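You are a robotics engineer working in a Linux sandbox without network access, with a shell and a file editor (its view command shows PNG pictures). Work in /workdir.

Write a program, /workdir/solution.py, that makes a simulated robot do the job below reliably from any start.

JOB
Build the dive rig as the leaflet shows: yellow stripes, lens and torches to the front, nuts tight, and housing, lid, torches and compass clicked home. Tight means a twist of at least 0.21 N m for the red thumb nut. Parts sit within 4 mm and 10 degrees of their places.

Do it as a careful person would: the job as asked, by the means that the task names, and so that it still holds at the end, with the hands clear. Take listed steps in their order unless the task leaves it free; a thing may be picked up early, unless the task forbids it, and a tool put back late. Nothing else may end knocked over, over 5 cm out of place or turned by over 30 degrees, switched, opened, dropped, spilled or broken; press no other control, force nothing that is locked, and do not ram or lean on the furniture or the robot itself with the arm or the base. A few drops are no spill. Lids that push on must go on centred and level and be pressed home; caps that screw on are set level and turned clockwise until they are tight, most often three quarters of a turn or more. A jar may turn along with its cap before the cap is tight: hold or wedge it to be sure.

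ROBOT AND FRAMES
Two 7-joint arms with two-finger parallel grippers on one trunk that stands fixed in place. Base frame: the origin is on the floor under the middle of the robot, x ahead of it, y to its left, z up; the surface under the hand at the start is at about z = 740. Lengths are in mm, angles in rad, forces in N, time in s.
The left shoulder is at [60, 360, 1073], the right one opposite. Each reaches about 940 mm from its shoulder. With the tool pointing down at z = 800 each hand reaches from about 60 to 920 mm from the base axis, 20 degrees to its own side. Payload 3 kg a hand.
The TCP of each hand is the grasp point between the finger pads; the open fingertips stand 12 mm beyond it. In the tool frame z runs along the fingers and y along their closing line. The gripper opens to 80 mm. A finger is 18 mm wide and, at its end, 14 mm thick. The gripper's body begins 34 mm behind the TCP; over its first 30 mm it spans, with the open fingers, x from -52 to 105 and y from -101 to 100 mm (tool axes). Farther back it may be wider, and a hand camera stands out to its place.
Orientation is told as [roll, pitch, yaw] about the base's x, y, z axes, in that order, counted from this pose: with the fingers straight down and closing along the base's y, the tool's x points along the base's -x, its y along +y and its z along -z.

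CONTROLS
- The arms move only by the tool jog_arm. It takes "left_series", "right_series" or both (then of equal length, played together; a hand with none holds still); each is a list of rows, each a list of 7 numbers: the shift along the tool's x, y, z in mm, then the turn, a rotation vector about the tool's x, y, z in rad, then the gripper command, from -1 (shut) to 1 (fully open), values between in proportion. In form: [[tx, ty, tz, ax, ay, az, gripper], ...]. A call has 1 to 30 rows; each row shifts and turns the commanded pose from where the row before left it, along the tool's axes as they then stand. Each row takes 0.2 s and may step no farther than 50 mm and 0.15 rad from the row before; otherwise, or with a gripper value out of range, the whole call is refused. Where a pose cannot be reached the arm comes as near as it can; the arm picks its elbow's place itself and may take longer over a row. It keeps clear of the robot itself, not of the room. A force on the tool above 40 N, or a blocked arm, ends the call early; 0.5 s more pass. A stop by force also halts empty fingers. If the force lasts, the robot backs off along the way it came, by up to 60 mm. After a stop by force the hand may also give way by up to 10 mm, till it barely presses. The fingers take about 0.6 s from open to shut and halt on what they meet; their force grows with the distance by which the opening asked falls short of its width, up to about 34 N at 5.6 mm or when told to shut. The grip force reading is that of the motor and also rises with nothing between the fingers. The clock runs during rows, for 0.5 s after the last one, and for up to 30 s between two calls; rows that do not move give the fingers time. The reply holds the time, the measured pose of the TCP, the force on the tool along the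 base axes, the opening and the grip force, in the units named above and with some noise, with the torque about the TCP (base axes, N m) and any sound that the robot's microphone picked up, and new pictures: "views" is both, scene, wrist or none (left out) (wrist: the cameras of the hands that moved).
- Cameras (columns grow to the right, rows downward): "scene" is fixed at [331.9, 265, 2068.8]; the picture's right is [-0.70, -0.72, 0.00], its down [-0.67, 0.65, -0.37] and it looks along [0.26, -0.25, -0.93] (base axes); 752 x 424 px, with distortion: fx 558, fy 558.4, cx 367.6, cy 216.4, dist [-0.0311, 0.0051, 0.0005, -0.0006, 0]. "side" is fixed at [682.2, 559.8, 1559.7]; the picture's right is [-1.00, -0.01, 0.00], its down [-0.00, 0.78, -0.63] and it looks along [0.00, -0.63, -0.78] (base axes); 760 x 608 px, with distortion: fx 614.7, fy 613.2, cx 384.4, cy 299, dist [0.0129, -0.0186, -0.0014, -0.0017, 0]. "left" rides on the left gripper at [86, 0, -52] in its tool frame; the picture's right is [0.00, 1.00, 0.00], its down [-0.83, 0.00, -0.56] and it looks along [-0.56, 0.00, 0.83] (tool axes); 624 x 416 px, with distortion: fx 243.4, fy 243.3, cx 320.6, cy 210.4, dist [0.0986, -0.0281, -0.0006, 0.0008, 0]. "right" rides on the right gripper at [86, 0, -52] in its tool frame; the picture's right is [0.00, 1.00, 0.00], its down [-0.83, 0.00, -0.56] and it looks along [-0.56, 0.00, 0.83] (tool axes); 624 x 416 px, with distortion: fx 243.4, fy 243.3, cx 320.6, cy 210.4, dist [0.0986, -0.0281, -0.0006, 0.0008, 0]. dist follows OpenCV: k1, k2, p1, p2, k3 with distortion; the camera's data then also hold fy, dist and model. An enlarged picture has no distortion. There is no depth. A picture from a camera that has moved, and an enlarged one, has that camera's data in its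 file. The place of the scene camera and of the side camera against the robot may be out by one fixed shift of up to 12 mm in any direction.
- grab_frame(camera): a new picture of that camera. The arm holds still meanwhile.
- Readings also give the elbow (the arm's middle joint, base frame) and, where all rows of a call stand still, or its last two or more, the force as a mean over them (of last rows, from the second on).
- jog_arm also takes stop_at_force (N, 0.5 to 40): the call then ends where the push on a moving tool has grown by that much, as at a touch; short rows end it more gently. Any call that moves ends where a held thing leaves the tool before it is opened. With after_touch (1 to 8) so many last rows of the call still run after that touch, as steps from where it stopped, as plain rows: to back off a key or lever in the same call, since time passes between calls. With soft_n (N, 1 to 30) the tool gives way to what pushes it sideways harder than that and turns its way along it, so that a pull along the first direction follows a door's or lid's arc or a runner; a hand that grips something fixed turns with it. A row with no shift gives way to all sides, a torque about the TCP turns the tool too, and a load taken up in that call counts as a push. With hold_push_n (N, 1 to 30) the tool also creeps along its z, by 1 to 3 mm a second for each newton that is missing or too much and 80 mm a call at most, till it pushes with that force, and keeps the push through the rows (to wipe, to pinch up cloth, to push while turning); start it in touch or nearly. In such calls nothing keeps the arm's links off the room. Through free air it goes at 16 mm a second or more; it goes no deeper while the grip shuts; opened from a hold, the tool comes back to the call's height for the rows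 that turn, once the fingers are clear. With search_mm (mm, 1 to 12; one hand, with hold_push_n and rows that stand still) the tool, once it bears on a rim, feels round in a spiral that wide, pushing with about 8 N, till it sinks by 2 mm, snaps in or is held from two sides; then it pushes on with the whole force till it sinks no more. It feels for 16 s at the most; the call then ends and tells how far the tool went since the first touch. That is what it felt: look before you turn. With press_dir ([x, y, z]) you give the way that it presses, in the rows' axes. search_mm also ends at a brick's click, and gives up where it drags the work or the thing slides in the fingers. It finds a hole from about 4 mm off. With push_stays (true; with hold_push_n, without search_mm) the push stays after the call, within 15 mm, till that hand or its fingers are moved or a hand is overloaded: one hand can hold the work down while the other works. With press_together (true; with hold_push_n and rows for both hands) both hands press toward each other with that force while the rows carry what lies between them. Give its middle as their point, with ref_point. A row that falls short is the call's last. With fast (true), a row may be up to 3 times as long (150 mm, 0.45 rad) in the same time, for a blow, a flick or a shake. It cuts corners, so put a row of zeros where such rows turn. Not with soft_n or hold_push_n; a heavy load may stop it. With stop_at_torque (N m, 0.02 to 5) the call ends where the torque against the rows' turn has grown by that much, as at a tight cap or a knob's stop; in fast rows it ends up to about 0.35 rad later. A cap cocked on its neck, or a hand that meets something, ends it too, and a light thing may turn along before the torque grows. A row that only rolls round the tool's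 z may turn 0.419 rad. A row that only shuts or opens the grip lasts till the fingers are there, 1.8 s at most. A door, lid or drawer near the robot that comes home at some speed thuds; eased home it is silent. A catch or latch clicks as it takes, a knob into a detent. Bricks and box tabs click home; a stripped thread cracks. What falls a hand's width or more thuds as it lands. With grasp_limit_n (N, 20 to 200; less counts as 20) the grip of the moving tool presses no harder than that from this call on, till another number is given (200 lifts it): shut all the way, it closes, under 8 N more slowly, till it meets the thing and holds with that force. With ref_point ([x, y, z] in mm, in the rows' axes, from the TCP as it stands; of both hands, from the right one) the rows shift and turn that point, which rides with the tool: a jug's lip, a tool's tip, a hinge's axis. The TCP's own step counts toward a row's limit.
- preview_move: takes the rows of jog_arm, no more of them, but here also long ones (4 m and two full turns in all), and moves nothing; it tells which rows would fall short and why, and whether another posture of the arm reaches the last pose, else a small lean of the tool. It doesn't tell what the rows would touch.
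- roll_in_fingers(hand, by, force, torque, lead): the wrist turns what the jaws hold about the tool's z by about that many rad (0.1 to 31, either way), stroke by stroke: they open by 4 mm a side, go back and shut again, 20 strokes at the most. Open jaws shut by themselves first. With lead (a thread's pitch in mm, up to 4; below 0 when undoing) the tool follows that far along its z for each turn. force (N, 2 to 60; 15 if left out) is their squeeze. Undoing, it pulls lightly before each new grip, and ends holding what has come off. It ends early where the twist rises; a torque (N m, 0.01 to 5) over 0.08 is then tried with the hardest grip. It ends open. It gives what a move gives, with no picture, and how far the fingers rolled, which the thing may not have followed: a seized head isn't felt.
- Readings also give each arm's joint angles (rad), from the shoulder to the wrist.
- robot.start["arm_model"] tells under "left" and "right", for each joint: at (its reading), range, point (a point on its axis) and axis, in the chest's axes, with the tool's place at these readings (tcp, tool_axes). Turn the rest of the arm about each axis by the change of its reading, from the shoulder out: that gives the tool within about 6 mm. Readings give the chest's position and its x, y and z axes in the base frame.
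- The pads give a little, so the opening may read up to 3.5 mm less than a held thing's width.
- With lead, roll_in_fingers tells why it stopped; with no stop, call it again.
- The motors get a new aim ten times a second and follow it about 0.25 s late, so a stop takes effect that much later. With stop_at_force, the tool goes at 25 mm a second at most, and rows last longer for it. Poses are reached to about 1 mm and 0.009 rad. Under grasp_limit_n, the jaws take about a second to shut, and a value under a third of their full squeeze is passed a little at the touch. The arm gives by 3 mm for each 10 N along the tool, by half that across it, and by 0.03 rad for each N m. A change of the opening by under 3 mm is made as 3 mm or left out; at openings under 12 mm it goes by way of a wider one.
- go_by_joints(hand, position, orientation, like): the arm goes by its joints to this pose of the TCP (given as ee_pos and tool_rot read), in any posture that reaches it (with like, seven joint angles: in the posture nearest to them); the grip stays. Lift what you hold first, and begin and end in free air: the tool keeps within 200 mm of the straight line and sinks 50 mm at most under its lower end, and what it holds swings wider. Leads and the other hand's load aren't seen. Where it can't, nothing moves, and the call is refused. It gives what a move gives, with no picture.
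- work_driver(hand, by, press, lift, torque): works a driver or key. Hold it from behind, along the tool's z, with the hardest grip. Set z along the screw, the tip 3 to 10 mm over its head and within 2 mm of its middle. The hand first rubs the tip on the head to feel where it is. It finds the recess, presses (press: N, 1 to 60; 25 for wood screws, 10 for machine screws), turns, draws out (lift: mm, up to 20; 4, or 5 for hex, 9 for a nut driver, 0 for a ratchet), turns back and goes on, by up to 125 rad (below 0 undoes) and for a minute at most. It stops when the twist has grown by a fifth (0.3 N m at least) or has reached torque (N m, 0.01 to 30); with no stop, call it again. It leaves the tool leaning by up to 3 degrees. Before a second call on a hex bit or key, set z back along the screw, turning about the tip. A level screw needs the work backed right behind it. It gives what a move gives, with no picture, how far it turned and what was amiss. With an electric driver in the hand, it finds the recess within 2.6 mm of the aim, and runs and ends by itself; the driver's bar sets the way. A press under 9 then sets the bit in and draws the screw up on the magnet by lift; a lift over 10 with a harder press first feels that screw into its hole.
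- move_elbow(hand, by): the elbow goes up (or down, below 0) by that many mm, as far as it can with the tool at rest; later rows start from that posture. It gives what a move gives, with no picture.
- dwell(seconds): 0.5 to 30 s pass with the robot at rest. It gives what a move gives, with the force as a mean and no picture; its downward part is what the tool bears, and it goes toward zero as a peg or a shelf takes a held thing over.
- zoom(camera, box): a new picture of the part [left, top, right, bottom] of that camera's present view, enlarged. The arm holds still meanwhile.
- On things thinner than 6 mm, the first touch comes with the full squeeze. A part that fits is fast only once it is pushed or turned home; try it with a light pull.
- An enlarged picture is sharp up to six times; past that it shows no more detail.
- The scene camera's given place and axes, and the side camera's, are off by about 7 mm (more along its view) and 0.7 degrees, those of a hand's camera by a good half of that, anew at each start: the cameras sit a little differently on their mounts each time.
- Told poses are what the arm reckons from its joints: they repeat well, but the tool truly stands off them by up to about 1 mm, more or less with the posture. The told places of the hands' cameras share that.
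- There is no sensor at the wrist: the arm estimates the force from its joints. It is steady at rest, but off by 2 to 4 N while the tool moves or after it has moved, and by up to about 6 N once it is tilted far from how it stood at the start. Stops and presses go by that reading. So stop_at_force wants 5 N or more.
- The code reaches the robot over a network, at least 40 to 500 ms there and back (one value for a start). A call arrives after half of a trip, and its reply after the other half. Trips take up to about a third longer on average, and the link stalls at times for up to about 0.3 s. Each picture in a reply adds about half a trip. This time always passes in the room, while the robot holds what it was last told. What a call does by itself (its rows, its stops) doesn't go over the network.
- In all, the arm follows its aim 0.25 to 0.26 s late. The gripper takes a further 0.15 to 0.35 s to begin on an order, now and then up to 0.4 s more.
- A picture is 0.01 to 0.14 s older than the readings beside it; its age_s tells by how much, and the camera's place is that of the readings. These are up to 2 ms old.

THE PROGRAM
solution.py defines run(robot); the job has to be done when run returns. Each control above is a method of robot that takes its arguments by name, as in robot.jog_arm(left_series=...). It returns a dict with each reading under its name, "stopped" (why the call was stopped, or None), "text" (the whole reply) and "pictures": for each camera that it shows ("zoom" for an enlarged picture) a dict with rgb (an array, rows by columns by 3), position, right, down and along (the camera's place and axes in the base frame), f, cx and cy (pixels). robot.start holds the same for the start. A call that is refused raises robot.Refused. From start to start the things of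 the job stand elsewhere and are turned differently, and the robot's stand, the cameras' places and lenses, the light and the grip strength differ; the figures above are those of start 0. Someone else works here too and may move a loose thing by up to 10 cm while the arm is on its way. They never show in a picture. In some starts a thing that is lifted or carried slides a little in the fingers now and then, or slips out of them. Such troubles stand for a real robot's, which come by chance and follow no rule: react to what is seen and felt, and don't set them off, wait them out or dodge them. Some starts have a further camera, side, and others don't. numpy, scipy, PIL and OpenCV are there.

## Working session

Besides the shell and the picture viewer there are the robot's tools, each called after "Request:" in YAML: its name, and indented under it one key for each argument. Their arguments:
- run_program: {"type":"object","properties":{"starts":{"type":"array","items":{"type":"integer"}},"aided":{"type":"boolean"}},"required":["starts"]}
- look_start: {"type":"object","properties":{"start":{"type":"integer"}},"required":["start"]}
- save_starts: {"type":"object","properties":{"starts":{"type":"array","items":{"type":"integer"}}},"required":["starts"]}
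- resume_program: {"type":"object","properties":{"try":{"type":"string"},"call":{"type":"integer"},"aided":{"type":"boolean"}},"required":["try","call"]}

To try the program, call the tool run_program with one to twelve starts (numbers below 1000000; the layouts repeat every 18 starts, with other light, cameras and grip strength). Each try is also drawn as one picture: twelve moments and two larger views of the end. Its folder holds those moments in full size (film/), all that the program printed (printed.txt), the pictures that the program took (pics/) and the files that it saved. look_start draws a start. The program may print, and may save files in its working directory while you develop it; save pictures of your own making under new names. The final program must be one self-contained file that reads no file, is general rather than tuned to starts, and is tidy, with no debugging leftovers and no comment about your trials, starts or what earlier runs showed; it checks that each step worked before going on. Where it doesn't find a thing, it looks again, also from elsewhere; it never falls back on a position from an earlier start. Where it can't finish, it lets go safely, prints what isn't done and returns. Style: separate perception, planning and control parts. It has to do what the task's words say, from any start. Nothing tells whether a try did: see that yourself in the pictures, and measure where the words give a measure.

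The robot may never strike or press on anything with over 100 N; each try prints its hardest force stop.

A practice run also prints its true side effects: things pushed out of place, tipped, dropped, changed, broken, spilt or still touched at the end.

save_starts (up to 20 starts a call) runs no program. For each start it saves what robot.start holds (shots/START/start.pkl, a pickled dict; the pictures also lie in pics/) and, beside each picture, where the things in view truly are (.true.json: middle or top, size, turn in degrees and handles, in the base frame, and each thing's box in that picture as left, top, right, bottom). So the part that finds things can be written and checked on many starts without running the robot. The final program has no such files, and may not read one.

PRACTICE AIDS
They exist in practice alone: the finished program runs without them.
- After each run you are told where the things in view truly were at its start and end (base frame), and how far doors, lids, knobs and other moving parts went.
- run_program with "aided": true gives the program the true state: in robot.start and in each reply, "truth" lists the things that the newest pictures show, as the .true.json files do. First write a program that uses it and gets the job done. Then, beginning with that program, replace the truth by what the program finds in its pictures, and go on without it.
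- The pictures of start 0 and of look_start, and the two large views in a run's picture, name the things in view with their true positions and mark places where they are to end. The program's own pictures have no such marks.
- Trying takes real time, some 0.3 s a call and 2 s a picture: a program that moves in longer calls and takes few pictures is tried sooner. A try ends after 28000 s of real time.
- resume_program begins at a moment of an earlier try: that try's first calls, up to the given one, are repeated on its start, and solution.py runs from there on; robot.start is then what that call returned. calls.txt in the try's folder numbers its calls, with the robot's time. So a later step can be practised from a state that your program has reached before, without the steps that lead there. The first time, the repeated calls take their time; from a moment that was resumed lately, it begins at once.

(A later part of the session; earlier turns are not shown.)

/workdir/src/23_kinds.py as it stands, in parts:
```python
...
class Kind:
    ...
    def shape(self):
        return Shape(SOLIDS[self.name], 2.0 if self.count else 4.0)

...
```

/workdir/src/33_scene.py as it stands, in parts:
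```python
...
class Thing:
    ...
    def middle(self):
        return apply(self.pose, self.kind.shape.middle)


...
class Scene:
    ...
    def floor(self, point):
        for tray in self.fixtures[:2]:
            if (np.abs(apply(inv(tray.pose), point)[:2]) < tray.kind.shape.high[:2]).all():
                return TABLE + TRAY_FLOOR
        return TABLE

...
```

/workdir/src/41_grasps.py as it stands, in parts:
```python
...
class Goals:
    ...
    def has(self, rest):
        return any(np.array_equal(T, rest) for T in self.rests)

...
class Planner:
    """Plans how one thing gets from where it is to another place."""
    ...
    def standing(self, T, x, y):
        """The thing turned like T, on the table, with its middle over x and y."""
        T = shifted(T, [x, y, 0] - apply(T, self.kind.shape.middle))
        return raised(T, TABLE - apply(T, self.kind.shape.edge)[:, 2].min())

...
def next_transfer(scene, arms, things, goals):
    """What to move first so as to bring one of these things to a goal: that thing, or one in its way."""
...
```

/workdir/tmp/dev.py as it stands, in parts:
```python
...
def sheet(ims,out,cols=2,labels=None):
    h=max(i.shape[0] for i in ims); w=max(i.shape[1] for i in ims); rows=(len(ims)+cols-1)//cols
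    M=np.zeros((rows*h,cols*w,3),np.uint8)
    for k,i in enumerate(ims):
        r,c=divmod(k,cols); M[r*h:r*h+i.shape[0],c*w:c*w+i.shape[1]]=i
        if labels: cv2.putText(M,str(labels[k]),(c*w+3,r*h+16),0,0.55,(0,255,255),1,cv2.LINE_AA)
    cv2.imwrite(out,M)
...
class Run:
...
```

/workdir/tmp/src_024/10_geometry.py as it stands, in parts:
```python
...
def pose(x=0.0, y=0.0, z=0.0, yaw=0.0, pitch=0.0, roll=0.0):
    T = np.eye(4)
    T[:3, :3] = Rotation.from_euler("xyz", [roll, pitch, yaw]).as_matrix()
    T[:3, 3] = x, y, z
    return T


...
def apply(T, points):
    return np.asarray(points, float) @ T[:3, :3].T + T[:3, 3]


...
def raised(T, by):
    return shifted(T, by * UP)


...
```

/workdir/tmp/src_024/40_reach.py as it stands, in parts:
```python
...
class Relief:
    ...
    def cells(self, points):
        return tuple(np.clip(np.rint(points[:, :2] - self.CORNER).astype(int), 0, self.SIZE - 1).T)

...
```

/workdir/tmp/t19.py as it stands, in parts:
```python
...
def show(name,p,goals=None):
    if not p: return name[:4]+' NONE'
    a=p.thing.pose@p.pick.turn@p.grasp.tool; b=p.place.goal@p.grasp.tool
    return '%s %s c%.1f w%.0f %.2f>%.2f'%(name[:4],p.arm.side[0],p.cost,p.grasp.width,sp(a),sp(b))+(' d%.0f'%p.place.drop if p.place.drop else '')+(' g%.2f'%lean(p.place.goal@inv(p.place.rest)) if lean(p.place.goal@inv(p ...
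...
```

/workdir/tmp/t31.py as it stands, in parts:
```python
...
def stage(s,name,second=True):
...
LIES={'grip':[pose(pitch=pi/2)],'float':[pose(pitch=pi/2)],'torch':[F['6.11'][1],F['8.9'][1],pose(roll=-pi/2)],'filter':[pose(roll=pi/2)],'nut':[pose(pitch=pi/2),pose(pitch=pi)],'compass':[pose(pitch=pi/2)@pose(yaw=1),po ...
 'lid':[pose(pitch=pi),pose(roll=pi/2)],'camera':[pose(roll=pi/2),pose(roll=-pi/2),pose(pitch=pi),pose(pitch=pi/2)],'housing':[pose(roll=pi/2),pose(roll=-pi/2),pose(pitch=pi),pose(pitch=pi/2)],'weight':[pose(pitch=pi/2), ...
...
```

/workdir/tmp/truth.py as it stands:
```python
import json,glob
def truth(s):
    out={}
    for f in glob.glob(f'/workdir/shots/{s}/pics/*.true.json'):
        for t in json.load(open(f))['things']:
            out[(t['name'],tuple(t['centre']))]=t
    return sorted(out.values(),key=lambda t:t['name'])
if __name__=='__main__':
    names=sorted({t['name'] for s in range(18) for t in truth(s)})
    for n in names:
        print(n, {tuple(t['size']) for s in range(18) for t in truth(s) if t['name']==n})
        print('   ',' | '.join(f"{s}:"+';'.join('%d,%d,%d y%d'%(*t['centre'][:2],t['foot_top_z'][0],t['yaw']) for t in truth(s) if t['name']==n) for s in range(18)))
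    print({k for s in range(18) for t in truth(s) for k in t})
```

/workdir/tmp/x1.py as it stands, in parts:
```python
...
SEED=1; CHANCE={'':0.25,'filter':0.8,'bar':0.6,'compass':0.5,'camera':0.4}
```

View /workdir/tmp/m1.png

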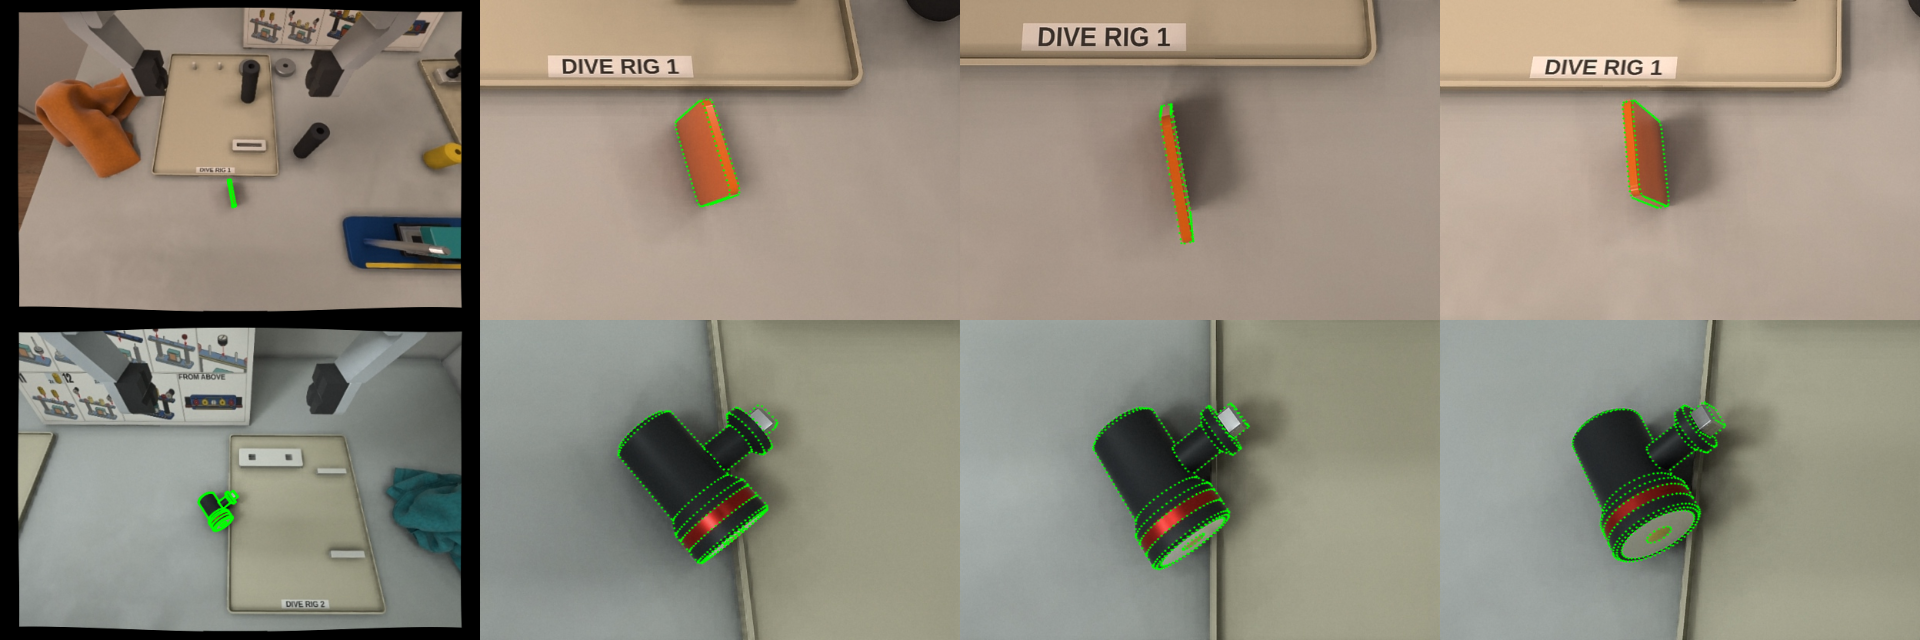

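```bash
cd /workdir; cat tmp/t31.py; cat src/21_parts.py src/22_hand.py
```

```text
from t19 import *
F=pickle.load(open('fallen.pkl','rb'))
def stage(s,name,second=True):
    sc=scene_of(s); base=sc.named('base')[0]
    if name=='base': return sc,base,Goals(sc.bench[None],sc.bench[None],0,.63)
    base.pose=sc.bench; base.mounted=True
    last=[k for k,st in enumerate(STEPS) if st.part==name][-1 if second else 0]
    for k,step in enumerate(STEPS):
        goal=sc.named(step.carrier,True)[0].pose@step.seat; t=sc.named(step.part)[0]
        if k==last: return sc,t,step.goals(goal)
        t.pose=goal; t.mounted=True
def solve(sc,t,goals):
    out=[]
    for k in range(5):
        p=Planner(sc,arms,t).route(goals); out.append(show('',p))
        if not p: return False,out
        if any(gap_between(p.place.rest,g)<1 for g in goals.poses): return True,out
        t.pose=p.place.rest
    return False,out
LIES={'grip':[pose(pitch=pi/2)],'float':[pose(pitch=pi/2)],'torch':[F['6.11'][1],F['8.9'][1],pose(roll=-pi/2)],'filter':[pose(roll=pi/2)],'nut':[pose(pitch=pi/2),pose(pitch=pi)],'compass':[pose(pitch=pi/2)@pose(yaw=1),pose(pitch=pi)],
 'lid':[pose(pitch=pi),pose(roll=pi/2)],'camera':[pose(roll=pi/2),pose(roll=-pi/2),pose(pitch=pi),pose(pitch=pi/2)],'housing':[pose(roll=pi/2),pose(roll=-pi/2),pose(pitch=pi),pose(pitch=pi/2)],'weight':[pose(pitch=pi/2),pose(pitch=.3)],'bar':[pose(roll=pi/2),pose(roll=pi-.98)]}
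if __name__=='__main__':
  rng=np.random.default_rng(int(os.environ.get('SEED',0)))
  for name in sys.argv[1:] or LIES:
    for k,L in enumerate(LIES[name]):
        sc,t,goals=stage(0,name); side=1 if name in('grip','filter','lid','camera','housing','weight') else -1
        t.pose=Planner(sc,arms,t).standing(pose(yaw=rng.uniform(0,2*pi))@L,sc.bench[0,3]+(0 if name!='bar' else -30),side*(270 if name!='bar' else 330))
        t0=time.time(); ok,out=solve(sc,t,goals); print(name,k,ok,'%.0fs'%(time.time()-t0),'|'.join(out),flush=True)


# The things of the job. Each stands on z = 0, its length along x, its front to -y.

TABLE = 740.0
TRAY_FLOOR = 4.0
POST, PIN, SOCKET = 92.0, 46.0, 134.0
FORWARD = pose(roll=pi / 2)


def both(x):
    return pose(-x), pose(x)


def tube(colour, outer, inner, height, bevel):
    return Solid(colour, [(outer - bevel, 0), (outer, bevel), (outer, height - bevel),
                          (outer - bevel, height), (inner, height), (inner, 0)], ends="loop")


def hole(radius, top, bottom, at=pose(), core=(0.0, 0.0)):
    return Solid(ANY, [(radius + 0.8, top), (radius, top - 0.8), (radius, bottom)], core, at, "hole")


def tray(length, depth):
    return Solid(BEIGE, [(7, 0), (7, 10), (4.5, 10), (4.5, TRAY_FLOOR)], (length / 2 - 7, depth / 2 - 7))


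SOLIDS = {
    "base": [
        slab(BLUE, (240, 76), (0.5, 12), 14.5, 0.6),
        slab(YELLOW, (200, 6), (11.9, 12.2), 2, at=pose(y=-33)),
        Solid(BLACK, [(5, 12), (5, 19), (4, 20), (2, 20), (0.8, 18.5), (0.8, 12)], (38, 19),
              pose(y=4), "loop"),
        *[Solid(STEEL, [(5, 12), (5, 115.5), (4, 116.5), (4, 130), (3, 131.2)], at=T) for T in both(POST)]],
    "housing": [
        Solid(CLEAR, [(5, 0), (5, 37.4), (4.4, 38), (1.5, 38), (0.6, 37.2), (0.6, 4)], (33, 14), ends="loop"),
        *[slab(BLACK, (8.8, 9.2), (10.3, 35.8), at=T @ pose(y=-23.6)) for T in both(22.5)],
        slab(BLACK, (36.2, 9.2), (10.3, 12.7), at=pose(y=-23.6)),
        *[slab(BLACK, (1, 12), (22, 37), 0.2, at=T) for T in both(37.6)]],
    "camera": [
        slab(WHITE, (64, 26), (0, 44), 5.3, 1.2),
        slab(RED, (10, 8), (43.9, 44.3), 3.4, at=pose(20)),
        slab(BLACK, (25.8, 25.8), (12.9, 13.3), 4, at=pose(z=24) @ FORWARD),
        slab(BLACK, (52, 31), (-13.2, -12.9), at=pose(z=22.5) @ FORWARD)],
    "lid": [slab(TEAL, (76, 38), (0, 16), 5.4, 1.2), hole(0.6, 0, -12, pose(roll=pi), (33, 14))],
    "filter": [slab(ORANGE, (44, 40), (-2, 2), 4, at=pose(z=20) @ FORWARD)],
    "weight": [tube(STEEL, 23, 5.7, 12, 1)],
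    "grip": [tube(BLACK, 14.8, 5.9, 84, 1.0)],
    "bar": [
        slab(BLUE, (296, 35.8), (0, 8), 5, 0.7),
        slab(YELLOW, (280, 3.6), (7.9, 8.2), 1, at=pose(y=-15.2)),
        slab(YELLOW, (280, 4.2), (17.8, 18.1), 1, at=pose(z=4) @ FORWARD),
        *[Solid(STEEL, [(4, 8), (4, 33.5), (2.5, 35)], at=T) for T in both(PIN)],
        *[hole(5.8, 8, 0, T) for T in both(POST)],
        *[hole(1, 8, 0, T, (4.7, 4.7)) for T in both(SOCKET)],
        hole(12, 8, 3)],
    "nut": [Solid(RED, [(9.6, 0), (9.6, 3), (14.9, 5), (14.9, 14.8), (13.9, 16), (4.2, 16), (4.2, 0)],
                  ends="loop")],
    "compass": [
        Solid([BLACK] * 6 + [WHITE], [(10.5, 0), (10.5, 5), (14.9, 5), (14.9, 18), (13.9, 19), (12, 19)]),
        slab(RED, (2.4, 10), (18.9, 19.2), at=pose(y=5)),
        slab(BLACK, (2.4, 10), (18.9, 19.2), at=pose(y=-5))],
    "float": [tube(YELLOW, 17.9, 4.7, 44, 3)],
    "torch": [
        Solid([BLACK] * 5 + [RED, BLACK, BLACK, BLACK, STEEL, ANY],
              [(12.8, -28), (14.9, -26), (14.9, 9), (17.9, 14), (17.9, 17), (17.9, 22), (17.9, 27),
               (16.9, 28), (15, 28), (5, 28)], at=pose(z=44) @ FORWARD),
        Solid(BLACK, [(10.8, 8), (10.8, 12), (6.8, 15), (6.8, 30)]),
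        slab(STEEL, (10, 10), (0, 8))],
    "first tray": [
        tray(228, 288),
        slab(WHITE, (62, 22), (4, 16), 2, at=pose(62, -87)),
        *[Solid(WHITE, [(3.5, 4), (3.5, 20), (2, 21.5)], at=pose(x, 105)) for x in (-56, 0)]],
    "second tray": [
        tray(228, 298),
        slab(WHITE, (116, 36), (4, 16), 3, at=pose(-38, 97)),
        *[slab(WHITE, (52, 10), (4, 14), at=pose(72, y)) for y in (71, -69)]],
    "leaflet": [slab(WHITE, (421, 3), (0, 297), at=pose(roll=-0.5))],
}


# The hand, in the tool frame.

CAMERA_MOUNT = pose(86.4, 0, -52, yaw=pi / 2, roll=-0.5975)

# Edges of the pad and of the link of one finger, with y from the pad's face.
FINGER_EDGES = np.array([
    [[8.64, 1.57, 10.30], [8.74, 8.37, 10.36]], [[9.49, 9.35, 8.54], [9.60, 9.35, -4.76]],
    [[7.85, 7.93, -5.84], [-6.15, 7.91, -5.87]], [[-7.88, 7.42, -5.49], [-7.77, 0.93, -5.37]],
    [[-8.24, 0.17, -4.47], [-8.46, 0.16, 0.18]], [[9.74, 16.33, -7.01], [11.12, 27.14, -25.54]],
    [[9.84, 8.91, -7.50], [10.80, 16.09, -19.86]], [[-8.28, 8.72, -7.16], [-9.02, 14.29, -16.92]]])
PAD_EDGES = 5


def finger_wire(opening):
    lines = []
    for number, (a, b) in enumerate(FINGER_EDGES + [0, opening / 2, 0]):
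        colour = BLACK if number < PAD_EDGES else ANY
        lines += [(a, b, colour), (b * [1, -1, 1], a * [1, -1, 1], colour)]
    return Wire(lines, [1.0, 0.0, -1.0])


def finger_solids(opening):
    """Pad, link and carrier of both fingers."""
    solids = []
    for side in (pose(), pose(yaw=pi)):
        face = side @ pose(y=opening / 2)
        solids += [slab(ANY, (18.4, 14.6), (-4.8, 12), at=face @ pose(y=7.1)),
                   slab(ANY, (19, 8), (-26, 1), at=face @ pose(y=11.7, z=-3.5, roll=0.535)),
                   slab(ANY, (20, 16), (-36, -21), at=face @ pose(y=23))]
    return solids


@lru_cache(maxsize=None)
def finger_shape(opening):
    return Shape(finger_solids(opening), spacing=20)


# Palm, its thick middle, plug, camera, the camera's bracket, flange and wrist.
HAND_SOLIDS = [
    slab(ANY, (40, 203), (-100, -34), 8), slab(ANY, (64, 130), (-110, -62), 25),
    slab(ANY, (34, 38), (-82, -42), at=pose(-35)), slab(ANY, (35, 28), (-72, -34), at=pose(87.5)),
    slab(ANY, (70, 28), (-110, -58), at=pose(50)), slab(ANY, (96, 96), (-170, -110), 48),
    slab(ANY, (120, 120), (-280, -170), 60)]
SOLIDS["giving hand"] = HAND_SOLIDS + finger_solids(44)


@lru_cache(maxsize=None)
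def hand_points():
    return np.concatenate([Shape(HAND_SOLIDS[:5], 3.2).shell, Shape(HAND_SOLIDS[5:], 5.0).shell])


@lru_cache(maxsize=None)
def finger_points(opening):
    return Shape(finger_solids(opening), 2.0).shell


@lru_cache(maxsize=None)
def hand_corners():
    """The points of the hand that stand out farthest ahead and sideways, each with a fourth number 1."""
    points = np.concatenate([hand_points(), finger_points(12)])
    ways = [[np.cos(a), np.sin(a), z] for a in np.arange(16) * pi / 8 for z in (-0.5, 0, 0.5, 1, 2, 4)]
    corners = points[np.unique((points @ np.transpose(ways)).argmax(axis=0))]
    return np.c_[corners, np.ones(len(corners))]


def distance_to(solids, points):
    """The least distance from points to solids of upright walls."""
    least = np.inf
    for solid in solids:
        radius, z = np.array(solid.profile, float).T
        local = apply(inv(solid.at), points)
        out = box_distance(local[:, :2], 0, np.array(solid.core)) - radius.max()
        least = min(least, box_distance(np.c_[out, local[:, 2]], [-1e3, z.mean()], [1e3, np.ptp(z) / 2]).min())
    return least
```

```bash
cd /workdir/tmp; cat > t45.py <<'E'
"""Monte Carlo of plans for fallen things: t45.py SEED N kinds..."""
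from t31 import *
LIES['filter']=[pose(roll=pi/2),pose(roll=pi/2),pose(pitch=pi/2),pose()]
LIES['base']=[pose()]
def sample(rng,name):
    while True:
        s=int(rng.choice([0,1,2,4,8,9,11,12,14,16,17])); sc,t,goals=stage(s,name,rng.random()<.5)
        L=(LIES[name]+[pose()]); k=rng.integers(len(L)); L=L[k]
        w=rng.normal(0,.13,2)*(rng.random()<.4)
        T=pose(yaw=rng.uniform(0,2*pi))@pose(pitch=w[0],roll=w[1])@L
        d=goals.poses[0][:2,3]-t.middle[:2]; xy=t.middle[:2]+d*rng.random()**2*.9+rng.normal(0,30,2)
        P=Planner(sc,arms,t,closest=0); T=P.standing(T,*xy); pts=apply(T,t.kind.shape.skin); c=P.relief.cells(pts)
        up=(np.maximum(P.relief.layers[0][c],P.relief.floor[c])-pts[:,2]).max()
        if up<7: t.pose=raised(T,up); return sc,t,goals,(s,k,w.round(2).tolist(),xy.round().tolist())
def solve2(sc,t,goals):
    out=[]
    for k in range(6):
        p=next_transfer(sc,arms,[t],goals); out.append(show(p.thing.kind.name if p and p.thing is not t else '',p)+(' H' if p and p.hands_over else ''))
        if not p: return False,out
        if p.hands_over or goals.has(p.place.rest): return True,out
        p.thing.pose=p.place.rest
    return False,out
if __name__=='__main__':
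  for name in sys.argv[3:] or LIES:
    for n in range(int(sys.argv[2])):
        rng=np.random.default_rng([int(sys.argv[1]),n,len(name)])
        sc,t,goals,tag=sample(rng,name); t0=time.time(); ok,out=solve2(sc,t,goals)
        print('ok ' if ok else 'BAD',name,n,tag,'%.0fs'%(time.time()-t0),'|'.join(out),flush=True)
E
(timeout 560 python t45.py 1 12 grip float torch filter nut compass > a.txt 2>&1 &); timeout 560 python t45.py 1 12 lid camera housing weight bar > b.txt 2>&1; sleep 5; cat a.txt b.txt | cut -c1-3 | sort | uniq -c; grep -h "BAD\|Error" a.txt b.txt | cut -c1-170; tail -n1 a.txt b.txt | cut -c1-100
```

```text
     11 BAD
    121 ok 
BAD torch 1 (1, np.int64(2), [0.09, -0.14], [745.0, -264.0]) 1s  NONE
BAD filter 6 (12, np.int64(2), [0.0, -0.0], [647.0, 256.0]) 2s  NONE
BAD filter 7 (9, np.int64(2), [-0.0, -0.0], [506.0, 133.0]) 6s  NONE
BAD filter 8 (8, np.int64(2), [-0.0, -0.0], [493.0, 88.0]) 7s  NONE
BAD nut 7 (9, np.int64(1), [-0.0, 0.0], [476.0, -51.0]) 41s  NONE
BAD lid 10 (17, np.int64(0), [-0.0, 0.0], [485.0, 79.0]) 7s  NONE
BAD bar 2 (4, np.int64(1), [0.06, -0.05], [579.0, -343.0]) 3s  NONE
BAD bar 3 (16, np.int64(1), [-0.0, -0.0], [537.0, -114.0]) 3s  NONE
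BAD bar 7 (9, np.int64(1), [-0.0, 0.0], [511.0, -165.0]) 6s  NONE
BAD bar 8 (1, np.int64(1), [0.0, -0.0], [722.0, -374.0]) 3s  NONE
BAD bar 10 (16, np.int64(1), [0.12, 0.18], [581.0, -165.0]) 2s  NONE
==> a.txt <==
ok  compass 11 (16, np.int64(0), [-0.09, 0.12], [539.0, -211.0]) 8s  r c22.4 w19 0.10>0.79 g0.36 T| 

==> b.txt <==
ok  bar 11 (16, np.int64(2), [0.06, 0.1], [509.0, -89.0]) 13s  r c10.3 w36 0.37>0.42
```

```bash
cd /workdir; for s in 34 35; do grep -v "suspect\|confirm\| rig #" runs/026_start$s/trace.txt | grep -B4 -A4 "no way" | cut -c1-150; echo; done; grep -v "suspect\|confirm\| rig #" runs/026_start18/trace.txt | grep -B4 "met some\|not come" | cut -c1-170 | head -60
```

```text
[731] gripped 28.60 [-0.7 -0.4 -0.1]
[734] held compass #728 e0.87 c1.00 n83 in1.0 x=-0.1,-0.16,0.85,0,-0.049,-0.013 @424.0,299.8,786.7 y2.1 l1.88
[736] set down [-0.1  0.2 -1.4] 5.80
[751] fallen compass #769 e0.68 c1.00 n702 in1.0 x=0.01,-0.029,-0.004,-0,-0.001,0.005 @429.0,299.9,755.6 y-97.2 l1.64
[751] TROUBLE there is no way to take the compass
[751] ===== T751 t=1773.7 cpu 224
[761] fallen compass #803 e0.64 c0.99 n650 in1.0 x=0.004,0.073,0.014,0.003,0.001,0.13 @429.2,299.9,756.4 y106.6 l1.69
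[761] plan compass False 13.80 0.00 w 29.80
[764] take compass left [414.97 300.35 758.28  -0.06  -0.04   0.41] 46 [ -0.2 -29.1]

[623] stroke 0.80 [-0.06  0.07 -0.25] [0.8 0.6 0.3] 28.50
[628] seated nut #553 e0.82 c0.95 n266 in1.0 x=0.08,-3.23,0.37,0.002,-0.005 @417.3,-91.1,856.8 y-90.3 l0.01
[628] seated nut #555 e0.81 c0.97 n266 in1.0 x=0.84,-1.29,0.73,-0.002,-0.004 @417.1,-91.1,857.0 y-90.9 l0.00
[628] ===== 11_compass t=1223.3 cpu 158
[628] TROUBLE there is no way to take the compass
[628] ===== T628 t=1223.3 cpu 164
[641] fallen compass #573 e0.63 c1.00 n616 in1.0 x=-0.022,0.003,-0.091,0.01,-0.29,-0.029 @603.6,-296.2,759.4 y-156.0 l1.65
[641] plan compass False 23.00 0.00 w 29.80
[644] take compass right [ 602.42 -291.75  763.01   -1.23    0.32    0.11] 46 [ -1.2 -33.7]
--
[652] held compass #583 e0.78 c0.99 n179 in1.0 x=-0.3,-0.072,0.32,-0.001,0.009,-0.002 @433.6,-297.2,783.7 y-66.7 l1.64
[654]    ! jog_arm 1287.80 stopped in row 9 (right hand): the force on the tool changed by as much as was asked; the commanded pose now l | 
[654] set down [ 0.4  0.4 -0.8] 1.00
[668] fallen compass #624 e0.70 c0.99 n571 in1.0 x=0.013,-0.011,0.033,-0.004,0.3,-0.044 @434.2,-295.9,754.7 y114.3 l1.65
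[668] TROUBLE there is no way to take the compass
[668] ===== T668 t=1308.6 cpu 187
[678] fallen compass #671 e0.69 c0.99 n645 in1.0 x=-0.018,0.024,0.001,0.003,0.3,0.022 @434.4,-296.1,755.7 y113.8 l1.65
[678] TROUBLE there is no way to take the compass
[678] ===== T678 t=1329.1 cpu 195
[688] fallen compass #713 e0.68 c0.99 n655 in1.0 x=0.017,0.031,0.003,0.001,-0.001,-0.14 @434.1,-296.0,755.5 y-66.5 l1.65
[688] plan compass False 19.30 0.00 w 19
[691] take compass right [ 425.19 -298.25  758.57    1.9    -0.41   -0.23] 35 [ -0.3 -25.9]

[68] fallen housing #270 e0.72 c0.99 n1644 in1.0 x=-0.02,-0.006,-0.028,0.3,0.001,-0 @694.4,200.7,782.3 y154.5 l1.57
[68] plan housing False 9.50 0.00 w 38
[72] take housing right [691.38 165.5  787.72  -1.64   0.73  -0.05] 54 [-14.1 -32.2]
[74]    ! jog_arm 172.20 stopped in row 7 (right hand): the force on the tool changed by as much as was asked; the commanded pose now l | 
[74] TROUBLE the hand met something on its way to the housing
--
[76] plan housing False 9.40 0.00 w 38
[78] elbow [ 354.  -246.1 1159. ] [-46.  69.  22.] [ 331.  -210.1 1176.9]
[80] take housing right [691.46 163.85 787.75   1.49   0.63  -0.05] 54 [-12.3  -7.4]
[82]    ! jog_arm 192.80 stopped in row 7 (right hand): the force on the tool changed by as much as was asked; the commanded pose now l | 
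[82] TROUBLE the hand met something on its way to the housing
--
[95] fallen camera #374 e0.76 c0.97 n1303 in1.0 x=0.027,0.004,0.083,-0,-0.26,0 @684.5,285.0,787.6 y90.1 l3.13
[95] plan housing False 14.20 0.00 w 38
[99] take housing right [691.77 167.41 791.37   1.48   0.21  -0.02] 54 [-21.1 -35.8]
[101]    ! jog_arm 241.60 stopped in row 8 (right hand): the force on the tool changed by as much as was asked; the commanded pose now l | 
[101] TROUBLE the hand met something on its way to the housing
[101] ===== T101 t=241.6 cpu 73
[103] plan housing False 16.20 0.00 w 38
[107] take housing left [692.58 172.44 791.18  -1.65   0.     0.  ] 54 [-22.7 -36.2]
[109]    ! jog_arm 271.60 stopped in row 8 (left hand): the force on the tool changed by as much as was asked; the commanded pose now li | 
[109] TROUBLE the hand met something on its way to the housing
--
[144] fallen housing #476 e0.75 c0.97 n1672 in1.0 x=-0.011,0.003,0.006,-0.3,-0,-0 @493.4,295.8,777.6 y-2.9 l1.57
[144] plan housing False 15.10 0.00 w 38
[147] take housing left [457.01 295.   787.34  -0.    -0.    -0.21] 54 [-32.7 -52.7]
[149]    ! jog_arm 365.50 stopped in row 6 (left hand): the force on the tool changed by as much as was asked; the commanded pose now li | 
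[149] TROUBLE the hand met something on its way to the housing
--
[290] plan filter False 13.50 0.00 w 44
[293] take filter left [611.47 116.12 763.54  -0.78   0.2   -0.07] 60 [ -0.8 -30. ]
[298] gripped 42.50 [-0.  -0.6  0.6]
[299]    ! jog_arm 680.50 stopped in row 3 (left hand): the held thing left the tool; the commanded pose is now the measured one | 
[299] TROUBLE the filter did not come up with the hand
--
[313] plan filter False 13.50 0.00 w 44
[316] take filter left [615.96 119.53 764.08  -0.84   0.29   0.01] 60 [ -1.1 -28.4]
[321] gripped 42.80 [ 0.   0.1 -0.3]
[322]    ! jog_arm 721.20 stopped in row 3 (left hand): the held thing left the tool; the commanded pose is now the measured one | 
[322] TROUBLE the filter did not come up with the hand
```

```bash
cd /workdir; grep -n "camera\|TROUBLE\|DROP" runs/026_start38/trace.txt | grep -v "None" | sed 's/ x=[^ ]*//' | cut -c1-150 | head -70; cat src/30_view.py | head -120
```

```text
16:[26] found camera #51 e0.77 c0.96 n398 in1.0 @640.8,344.4,744.0 y91.4 l0.00
29:[37] DROPPED base [643. -14. 767.]
30:[38] TROUBLE dropped on purpose
45:[68] plan camera False 2.90 0.00 w 26
47:[72] confirm camera #173 e0.76 c1.00 n244 in1.0 @640.7,345.0,744.1 y91.9 l0.00
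51:[72] take camera left [641.11 332.25 784.52  -1.54   0.21   0.01] 42 [-10.6 -30.8]
52:[75] confirm camera #177 e0.77 c1.00 n237 in1.0 @641.0,345.2,744.2 y91.5 l0.00
54:[79] DROPPED camera [547. 327. 779.]
55:[80] TROUBLE dropped on purpose
58:[88] suspect camera black [392.  89. 755.] #185 e0.34 c0.99 n299 in1.0 @355.3,135.9,809.4 y-9.9 l1.63
59:[88] suspect camera black [412.   4. 755.] #192 e0.38 c0.65 n172 in1.0 @386.8,58.2,811.0 y176.8 l2.26
60:[88] suspect camera black [512. 310. 755.] #199 e0.77 c0.90 n315 in1.0 @517.7,333.3,769.5 y153.5 l1.70
61:[88] suspect camera black [521. 275. 755.] #206 e0.38 c0.86 n195 in1.0 @518.8,293.3,797.1 y-100.4 l2.85
62:[88] suspect camera black [552. 334. 755.] #213 e0.37 c0.96 n220 in1.0 @527.7,319.6,777.2 y171.8 l1.60
63:[88] suspect camera black [634. 464. 755.] #220 e0.36 c1.00 n132 in1.0 @628.6,395.7,772.5 y-149.9 l1.26
64:[88] suspect camera black [659. 206. 755.] #227 e0.47 c0.91 n232 in1.0 @679.4,226.3,772.6 y149.8 l1.65
65:[88] suspect camera black [684. 204. 755.] #234 e0.47 c0.91 n217 in1.0 @680.6,232.2,769.3 y159.7 l1.53
66:[88] suspect camera black [774. 218. 755.] #241 e0.46 c0.95 n258 in1.0 @747.2,219.3,785.8 y95.5 l2.32
67:[94] fallen camera #254 e0.79 c0.93 n1208 in1.0 @521.6,332.2,761.2 y152.5 l1.66
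101:[135] ===== 1_camera t=325.9 cpu 118
102:[135] plan camera False 28.90 0.00 w 44
104:[139] confirm camera #276 e0.84 c0.88 n282 in1.0 @523.1,331.9,761.2 y152.0 l1.66
108:[139] take camera left [513.52 311.54 765.44   2.68   0.24   0.28] 60 [-3.  -5.7]
109:[142] confirm camera #281 e0.71 c0.49 n218 in1.0 @523.2,331.4,761.1 y152.2 l1.66
111:[149] suspect camera black [385.  30. 755.] #290 e0.53 c0.63 n124 in1.0 @388.7,8.2,792.3 y-109.7 l2.26
112:[149] suspect camera black [393.  49. 755.] #297 e0.39 c0.70 n245 in1.0 @382.2,93.7,776.1 y162.9 l1.67
113:[149] suspect camera black [430. 278. 755.] #304 e0.20 c0.86 n279 in1.0 @445.8,255.8,778.9 y83.0 l1.62
114:[149] suspect camera black [506. 285. 755.] #311 e0.37 c0.92 n244 in1.0 @523.7,291.4,788.1 y37.6 l1.96
115:[149] suspect camera black [510. 311. 755.] #318 e0.41 c0.89 n167 in1.0 @497.1,328.0,791.0 y63.4 l3.03
116:[149] suspect camera black [552. 312. 755.] #325 e0.40 c0.83 n167 in1.0 @527.4,312.7,787.4 y66.0 l2.98
117:[149] suspect camera black [589. 436. 755.] #332 e0.34 c0.99 n193 in1.0 @574.6,396.9,791.5 y174.9 l2.68
118:[149] suspect camera black [634. 462. 755.] #333 e0.14 c0.84 n121 in1.0 @641.5,427.1,793.6 y-137.3 l2.00
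119:[149] suspect camera black [665. 169. 755.] #345 e0.25 c0.94 n157 in1.0 @672.4,196.2,808.8 y-23.0 l2.07
120:[149] suspect camera black [684. 205. 755.] #352 e0.52 c0.88 n228 in1.0 @676.6,231.9,774.7 y165.3 l1.49
121:[149] suspect camera black [774. 218. 755.] #359 e0.49 c0.93 n328 in1.0 @750.3,198.4,795.3 y139.1 l2.27
122:[149] suspect camera black [835. -68. 755.] #364 e0.24 c0.84 n138 in1.0 @809.5,-74.7,768.2 y-51.2 l1.68
123:[155] fallen camera #369 e0.08 c0.80 n1012 in1.0 @728.1,241.3,798.6 y66.5 l1.96
124:[161] fallen camera #372 e0.14 c0.77 n1040 in1.0 @662.5,205.8,774.1 y11.5 l1.68
125:[163] suspect camera black [394. -77. 755.] #383 e0.51 c0.65 n262 in1.0 @424.4,-16.4,804.6 y-106.2 l2.49
126:[163] suspect camera black [394.  79. 755.] #385 e0.20 c0.89 n109 in0.9 @457.5,163.9,855.3 y-125.9 l1.40
127:[163] suspect camera black [433. 271. 755.] #390 e0.21 c1.00 n122 in1.0 @467.5,237.3,774.5 y122.1 l1.47
128:[163] suspect camera black [503. 286. 755.] #402 e0.30 c0.80 n125 in1.0 @518.7,312.5,803.5 y-101.0 l1.92
129:[163] suspect camera black [506. 314. 755.] #409 e0.56 c0.93 n248 in1.0 @529.1,309.5,788.8 y-110.4 l2.97
130:[163] suspect camera black [555. 301. 755.] #416 e0.62 c0.93 n196 in1.0 @514.9,282.7,779.7 y-98.6 l1.30
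131:[163] suspect camera black [588. 433. 755.] #423 e0.37 c0.98 n239 in1.0 @573.3,385.6,788.7 y167.7 l2.48
132:[163] suspect camera black [ 698. -157.  755.] #430 e0.33 c0.93 n266 in1.0 @670.9,-96.7,788.0 y6.5 l2.29
133:[163] suspect camera black [636. 463. 755.] #437 e0.34 c0.83 n136 in1.0 @649.0,410.9,789.7 y-122.0 l1.70
134:[163] suspect camera black [684. 205. 755.] #444 e0.43 c0.98 n285 in1.0 @693.8,188.4,800.6 y177.8 l3.00
135:[163] suspect camera black [774. 219. 755.] #451 e0.45 c0.94 n266 in1.0 @763.9,227.5,783.7 y-154.2 l1.82
136:[163] suspect camera black [ 837. -226.  755.] #458 e0.37 c1.00 n311 in1.0 @853.4,-190.3,766.8 y-42.2 l1.16
137:[169] fallen camera #459 e0.18 c0.86 n1229 in1.0 @530.7,308.3,790.0 y81.7 l2.93
138:[175] fallen camera #465 e0.17 c0.86 n1218 in1.0 @522.6,292.7,790.2 y-90.5 l1.88
139:[177] suspect camera black [392. -22. 755.] #477 e0.31 c0.96 n266 in1.0 @357.3,18.7,788.5 y67.3 l1.98
140:[177] suspect camera black [ 429. -117.  755.] #484 e0.48 c0.65 n244 in1.0 @407.0,-75.1,845.3 y109.7 l2.41
141:[177] suspect camera black [459.  43. 755.] #485 e0.18 c0.99 n97 in1.0 @451.7,67.0,825.8 y-42.4 l2.06
142:[177] suspect camera black [500. 285. 755.] #497 e0.38 c0.71 n316 in1.0 @503.8,266.1,796.1 y-174.8 l2.33
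143:[177] suspect camera black [519. 316. 755.] #504 e0.66 c0.71 n318 in1.0 @499.7,291.3,760.9 y-25.1 l1.44
144:[177] suspect camera black [549. 345. 755.] #511 e0.27 c0.97 n115 in1.0 @494.5,329.2,774.7 y34.1 l1.02
145:[177] suspect camera black [561. 296. 755.] #518 e0.34 c0.97 n289 in1.0 @528.5,250.5,803.5 y-170.3 l2.55
146:[177] suspect camera black [ 577. -156.  755.] #525 e0.39 c0.98 n274 in1.0 @568.6,-152.4,779.0 y135.4 l1.96
147:[177] suspect camera black [664. 190. 755.] #532 e0.44 c0.89 n234 in1.0 @592.5,189.9,773.1 y171.5 l1.27
148:[177] suspect camera black [ 745. -288.  755.] #538 e0.36 c0.60 n205 in1.0 @689.4,-226.8,772.0 y-77.5 l1.52
149:[177] suspect camera black [774. 219. 755.] #545 e0.46 c0.80 n156 in1.0 @737.9,240.6,778.9 y3.0 l1.49
150:[183] fallen camera #547 e0.18 c0.74 n1038 in1.0 @639.4,185.3,770.7 y66.6 l1.58
152:[192] fallen camera #556 e0.07 c0.97 n1200 in1.0 @552.9,-133.9,781.1 y92.0 l1.81
153:[195] suspect camera black [508. 302. 755.] #564 e0.50 c0.86 n256 in1.0 @504.3,347.0,773.2 y-75.3 l1.37
154:[195] suspect camera black [521. 340. 755.] #571 e0.37 c0.90 n243 in1.0 @497.0,342.7,781.9 y-98.4 l1.80
155:[195] suspect camera black [552. 322. 755.] #578 e0.35 c0.81 n334 in1.0 @532.6,355.6,798.4 y-0.9 l1.56
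156:[195] suspect camera black [595. 549. 755.] #579 e0.21 c0.93 n127 in1.0 @549.7,559.9,777.6 y-138.9 l1.63
157:[195] suspect camera black [635. 465. 755.] #591 e0.27 c0.94 n123 in1.0 @657.8,457.0,787.8 y176.1 l2.03
# ----------------------------------------------------------------------------
# Perception: pictures
# ----------------------------------------------------------------------------

# Hue (degrees), its tolerance, and the least saturation of the coloured parts.
HUES = {BLUE: (217, 13, 0.42), YELLOW: (46, 9, 0.42), RED: (1, 8, 0.42),
        ORANGE: (21, 7, 0.45), TEAL: (185, 13, 0.32)}


def ramp(value, zero, one):
    return np.clip((value - zero) / (one - zero), 0, 1)


class View:
    """A picture, with the place and lens of its camera."""

    def __init__(self, picture, place=None, grey=None):
        self.rgb = np.asarray(picture["rgb"])
        self.pose = place
        self.focal = np.array([picture["f"], picture.get("fy", picture["f"])], float)
        self.centre = np.array([picture["cx"], picture["cy"]], float)
        self.grey = np.percentile(self.rgb[::4, ::4], 70, axis=(0, 1)) if grey is None else grey
        self.size = np.array(self.rgb.shape[1::-1])
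        self.blockers = []
        if picture.get("dist") is not None:
            K = np.array([[self.focal[0], 0, self.centre[0]],
                          [0, self.focal[1], self.centre[1]], [0, 0, 1]])
            self.rgb = cv2.undistort(self.rgb, K, np.array(picture["dist"], float))

    def pixels(self, local):
        """Where points, given in the camera's frame, show in the picture."""
        return local[..., :2] / np.maximum(local[..., 2:], 1.0) * self.focal + self.centre

    def project(self, points):
        return self.pixels(apply(inv(self.pose), points))

    def inside(self, uv, margin=3):
        return ((uv > margin) & (uv < self.size - 1 - margin)).all(axis=-1)

    def on_plane(self, uv, z):
        """The points at height z that show at these pixels."""
        rays = np.c_[(uv - self.centre) / self.focal, np.ones(len(uv))] @ self.pose[:3, :3].T
        reach = (z - self.pose[2, 3]) / np.minimum(rays[:, 2], -1e-3)
        return self.pose[:3, 3] + rays * reach[:, None]

    @cached_property
    def balanced(self):
        """The picture, smoothed and scaled so that the table top is grey 1."""
        return cv2.GaussianBlur(self.rgb.astype(np.float32), (0, 0), 0.7) / self.grey.astype(np.float32)

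    @cached_property
    def tone(self):
        """Brightness on a scale on which dark and light edges count alike."""
        return np.sqrt(self.balanced + np.float32(0.04))

    @cached_property
    def colours(self):
        """For each pixel and each of COLOURS, how well they match (0 to 1)."""
        hue, sat, value = cv2.split(cv2.cvtColor(self.balanced, cv2.COLOR_RGB2HSV))
        out = np.ones(hue.shape + (len(COLOURS),), np.float32)
        for colour, (middle, width, least) in HUES.items():
            off = np.abs((hue - middle + 180) % 360 - 180)
            out[..., colour] = (ramp(off, 1.5 * width, width) * ramp(sat, least - 0.15, least)
                                * ramp(value * sat, 0.04, 0.09))
        dull = ramp(value * sat, 0.36, 0.24)
        out[..., BLACK] = ramp(value, 0.65, 0.48) * ramp(value * sat, 0.15, 0.09)
        out[..., WHITE] = dull * ramp(value, 0.5, 0.75)
        out[..., STEEL] = out[..., CLEAR] = dull * ramp(value, 0.25, 0.45)
        warm = ramp(np.abs(hue - 42), 25, 15)
        out[..., BEIGE] = warm * ramp(sat, 0.06, 0.1) * ramp(sat, 0.4, 0.3) * ramp(value, 0.3, 0.5)
        return out

    @cached_property
    def edginess(self):
        """For each pixel, how near it is to an edge (0 to 1)."""
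        slope = norm(np.gradient(self.tone, axis=(0, 1)), axis=(0, 3))
        crest = slope - cv2.GaussianBlur(slope, (0, 0), 2.5)
        far = cv2.distanceTransform((crest < 0.004).astype(np.uint8), cv2.DIST_L2, 3)
        return 1 / (1 + (far / (self.focal[0] / 200)) ** 2)

    def lookup(self, image, uv, *layer):
        col = np.clip(np.rint(uv[..., 0]).astype(int), 0, self.size[0] - 1)
        row = np.clip(np.rint(uv[..., 1]).astype(int), 0, self.size[1] - 1)
        return image[(row, col, *layer)]

    def match(self, uv, colour):
        """How well the pixels at uv match the colours that are expected there."""
        return self.lookup(self.colours, uv, colour)

    def covered(self, things, colour=ANY, margin=2):
        """A mask of the pixels that the hand, or these (shape, pose) pairs with this colour, cover."""
        mask = np.zeros(self.rgb.shape[:2], np.uint8)
        for shape, T in list(things) + self.blockers:
            chosen = shape.paint != CLEAR if colour == ANY else np.isin(shape.paint, (ANY, colour))
            faces = apply(inv(self.pose) @ T, shape.triangles[chosen])
            corners = self.pixels(faces[faces[..., 2].min(axis=1) > 5])
            for face in np.rint(corners[self.inside(corners, -150).any(axis=1)]).astype(np.int32):
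                cv2.fillConvexPoly(mask, face, 1)
        return cv2.dilate(mask, np.ones((2 * margin + 1,) * 2, np.uint8)) > 0


def hidden(points, blockers, slack=1.5):
    """Which points (camera frame) lie behind one of the (shape, pose, glass) blockers."""
    out = np.zeros(len(points), bool)
    if not len(points):
        return out
    depth = np.maximum(points[:, 2], 1.0)
    uv = points[:, :2] / depth[:, None]
    low, high = uv.min(axis=0), uv.max(axis=0)
    for shape, T, see_through in blockers:
        middle = apply(T, shape.middle)
        if middle[2] - shape.radius > depth.max() or middle[2] + shape.radius < 0:
            continue
        eye = inv(T)[:3, 3]
        front = np.einsum("ij,ij->i", shape.facing, eye - shape.triangles[:, 0]) > 0
        faces = apply(T, shape.triangles[front & ((shape.paint != CLEAR) | (not see_through))])
        faces = faces[faces[..., 2].max(axis=1) > 5]
        flat = faces[..., :2] / np.maximum(faces[..., 2:], 1.0)
        behind = faces[..., 2:].min(axis=1) < 1
        lo, hi = np.where(behind, -np.inf, flat.min(axis=1)), np.where(behind, np.inf, flat.max(axis=1))
```

```bash
cd /workdir/tmp; grep -n "fallen camera\|plan cam\|set down\|held cam\|TROUBLE" ../runs/026_start38/trace.txt | sed 's/ x=[^ ]*//' | awk '{ if ($2!="fallen" || substr($5,2)+0>0.4) print }' | cut -c1-130 | head -40; python - <<'E'
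from dev import *
R=Run('026_start38')
ims=R.show(254)[:4]+R.show(459)[:4]
sheet([cv2.resize(i,(480,320)) for i in ims],'/workdir/tmp/m1.png',4)
E
```

```text
30:[38] TROUBLE dropped on purpose
42:[65] set down [ 0.2 -0.2  0.3] -5.60
45:[68] plan camera False 2.90 0.00 w 26
55:[80] TROUBLE dropped on purpose
67:[94] fallen camera #254 e0.79 c0.93 n1208 in1.0 @521.6,332.2,761.2 y152.5 l1.66
78:[108] set down [ 0.4 -0.3 -0.4] -0.40
102:[135] plan camera False 28.90 0.00 w 44
450:[567] TROUBLE no camera was found
619:[769] TROUBLE no camera was found
787:[970] TROUBLE no camera was found
968:[1196] TROUBLE no camera was found
1141:[1429] TROUBLE no camera was found
1271:[1581] fallen camera #7662 e0.79 c0.90 n1266 in1.0 @521.6,332.0,760.7 y152.4 l1.66
1272:[1581] plan camera False 28.90 0.00 w 44
1282:[1593] TROUBLE dropped on purpose
1324:[1641] fallen camera #7924 e0.75 c0.84 n1321 in1.0 @520.6,333.2,761.0 y147.1 l1.67
1325:[1641] plan camera False 31.40 0.00 w 44
1334:[1652] held camera #7939 e0.61 c0.72 n235 in1.0 @439.1,333.1,859.8 y61.9 l1.56
1335:[1654] set down [ 0.   0.8 -2. ] 0.70
1348:[1668] fallen camera #8020 e0.70 c0.96 n1190 in1.0 @403.1,359.6,772.1 y-146.5 l1.57
1349:[1668] plan camera False 20.10 0.00 w 26
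1355:[1679] held camera #8031 e0.40 c0.32 n177 in1.0 @452.5,333.2,797.4 y-125.0 l1.46
1357:[1681] set down [ 0.6 -0.3  0.1] -0.50
1661:[2096] TROUBLE no camera was found
1827:[2302] TROUBLE no camera was found
```

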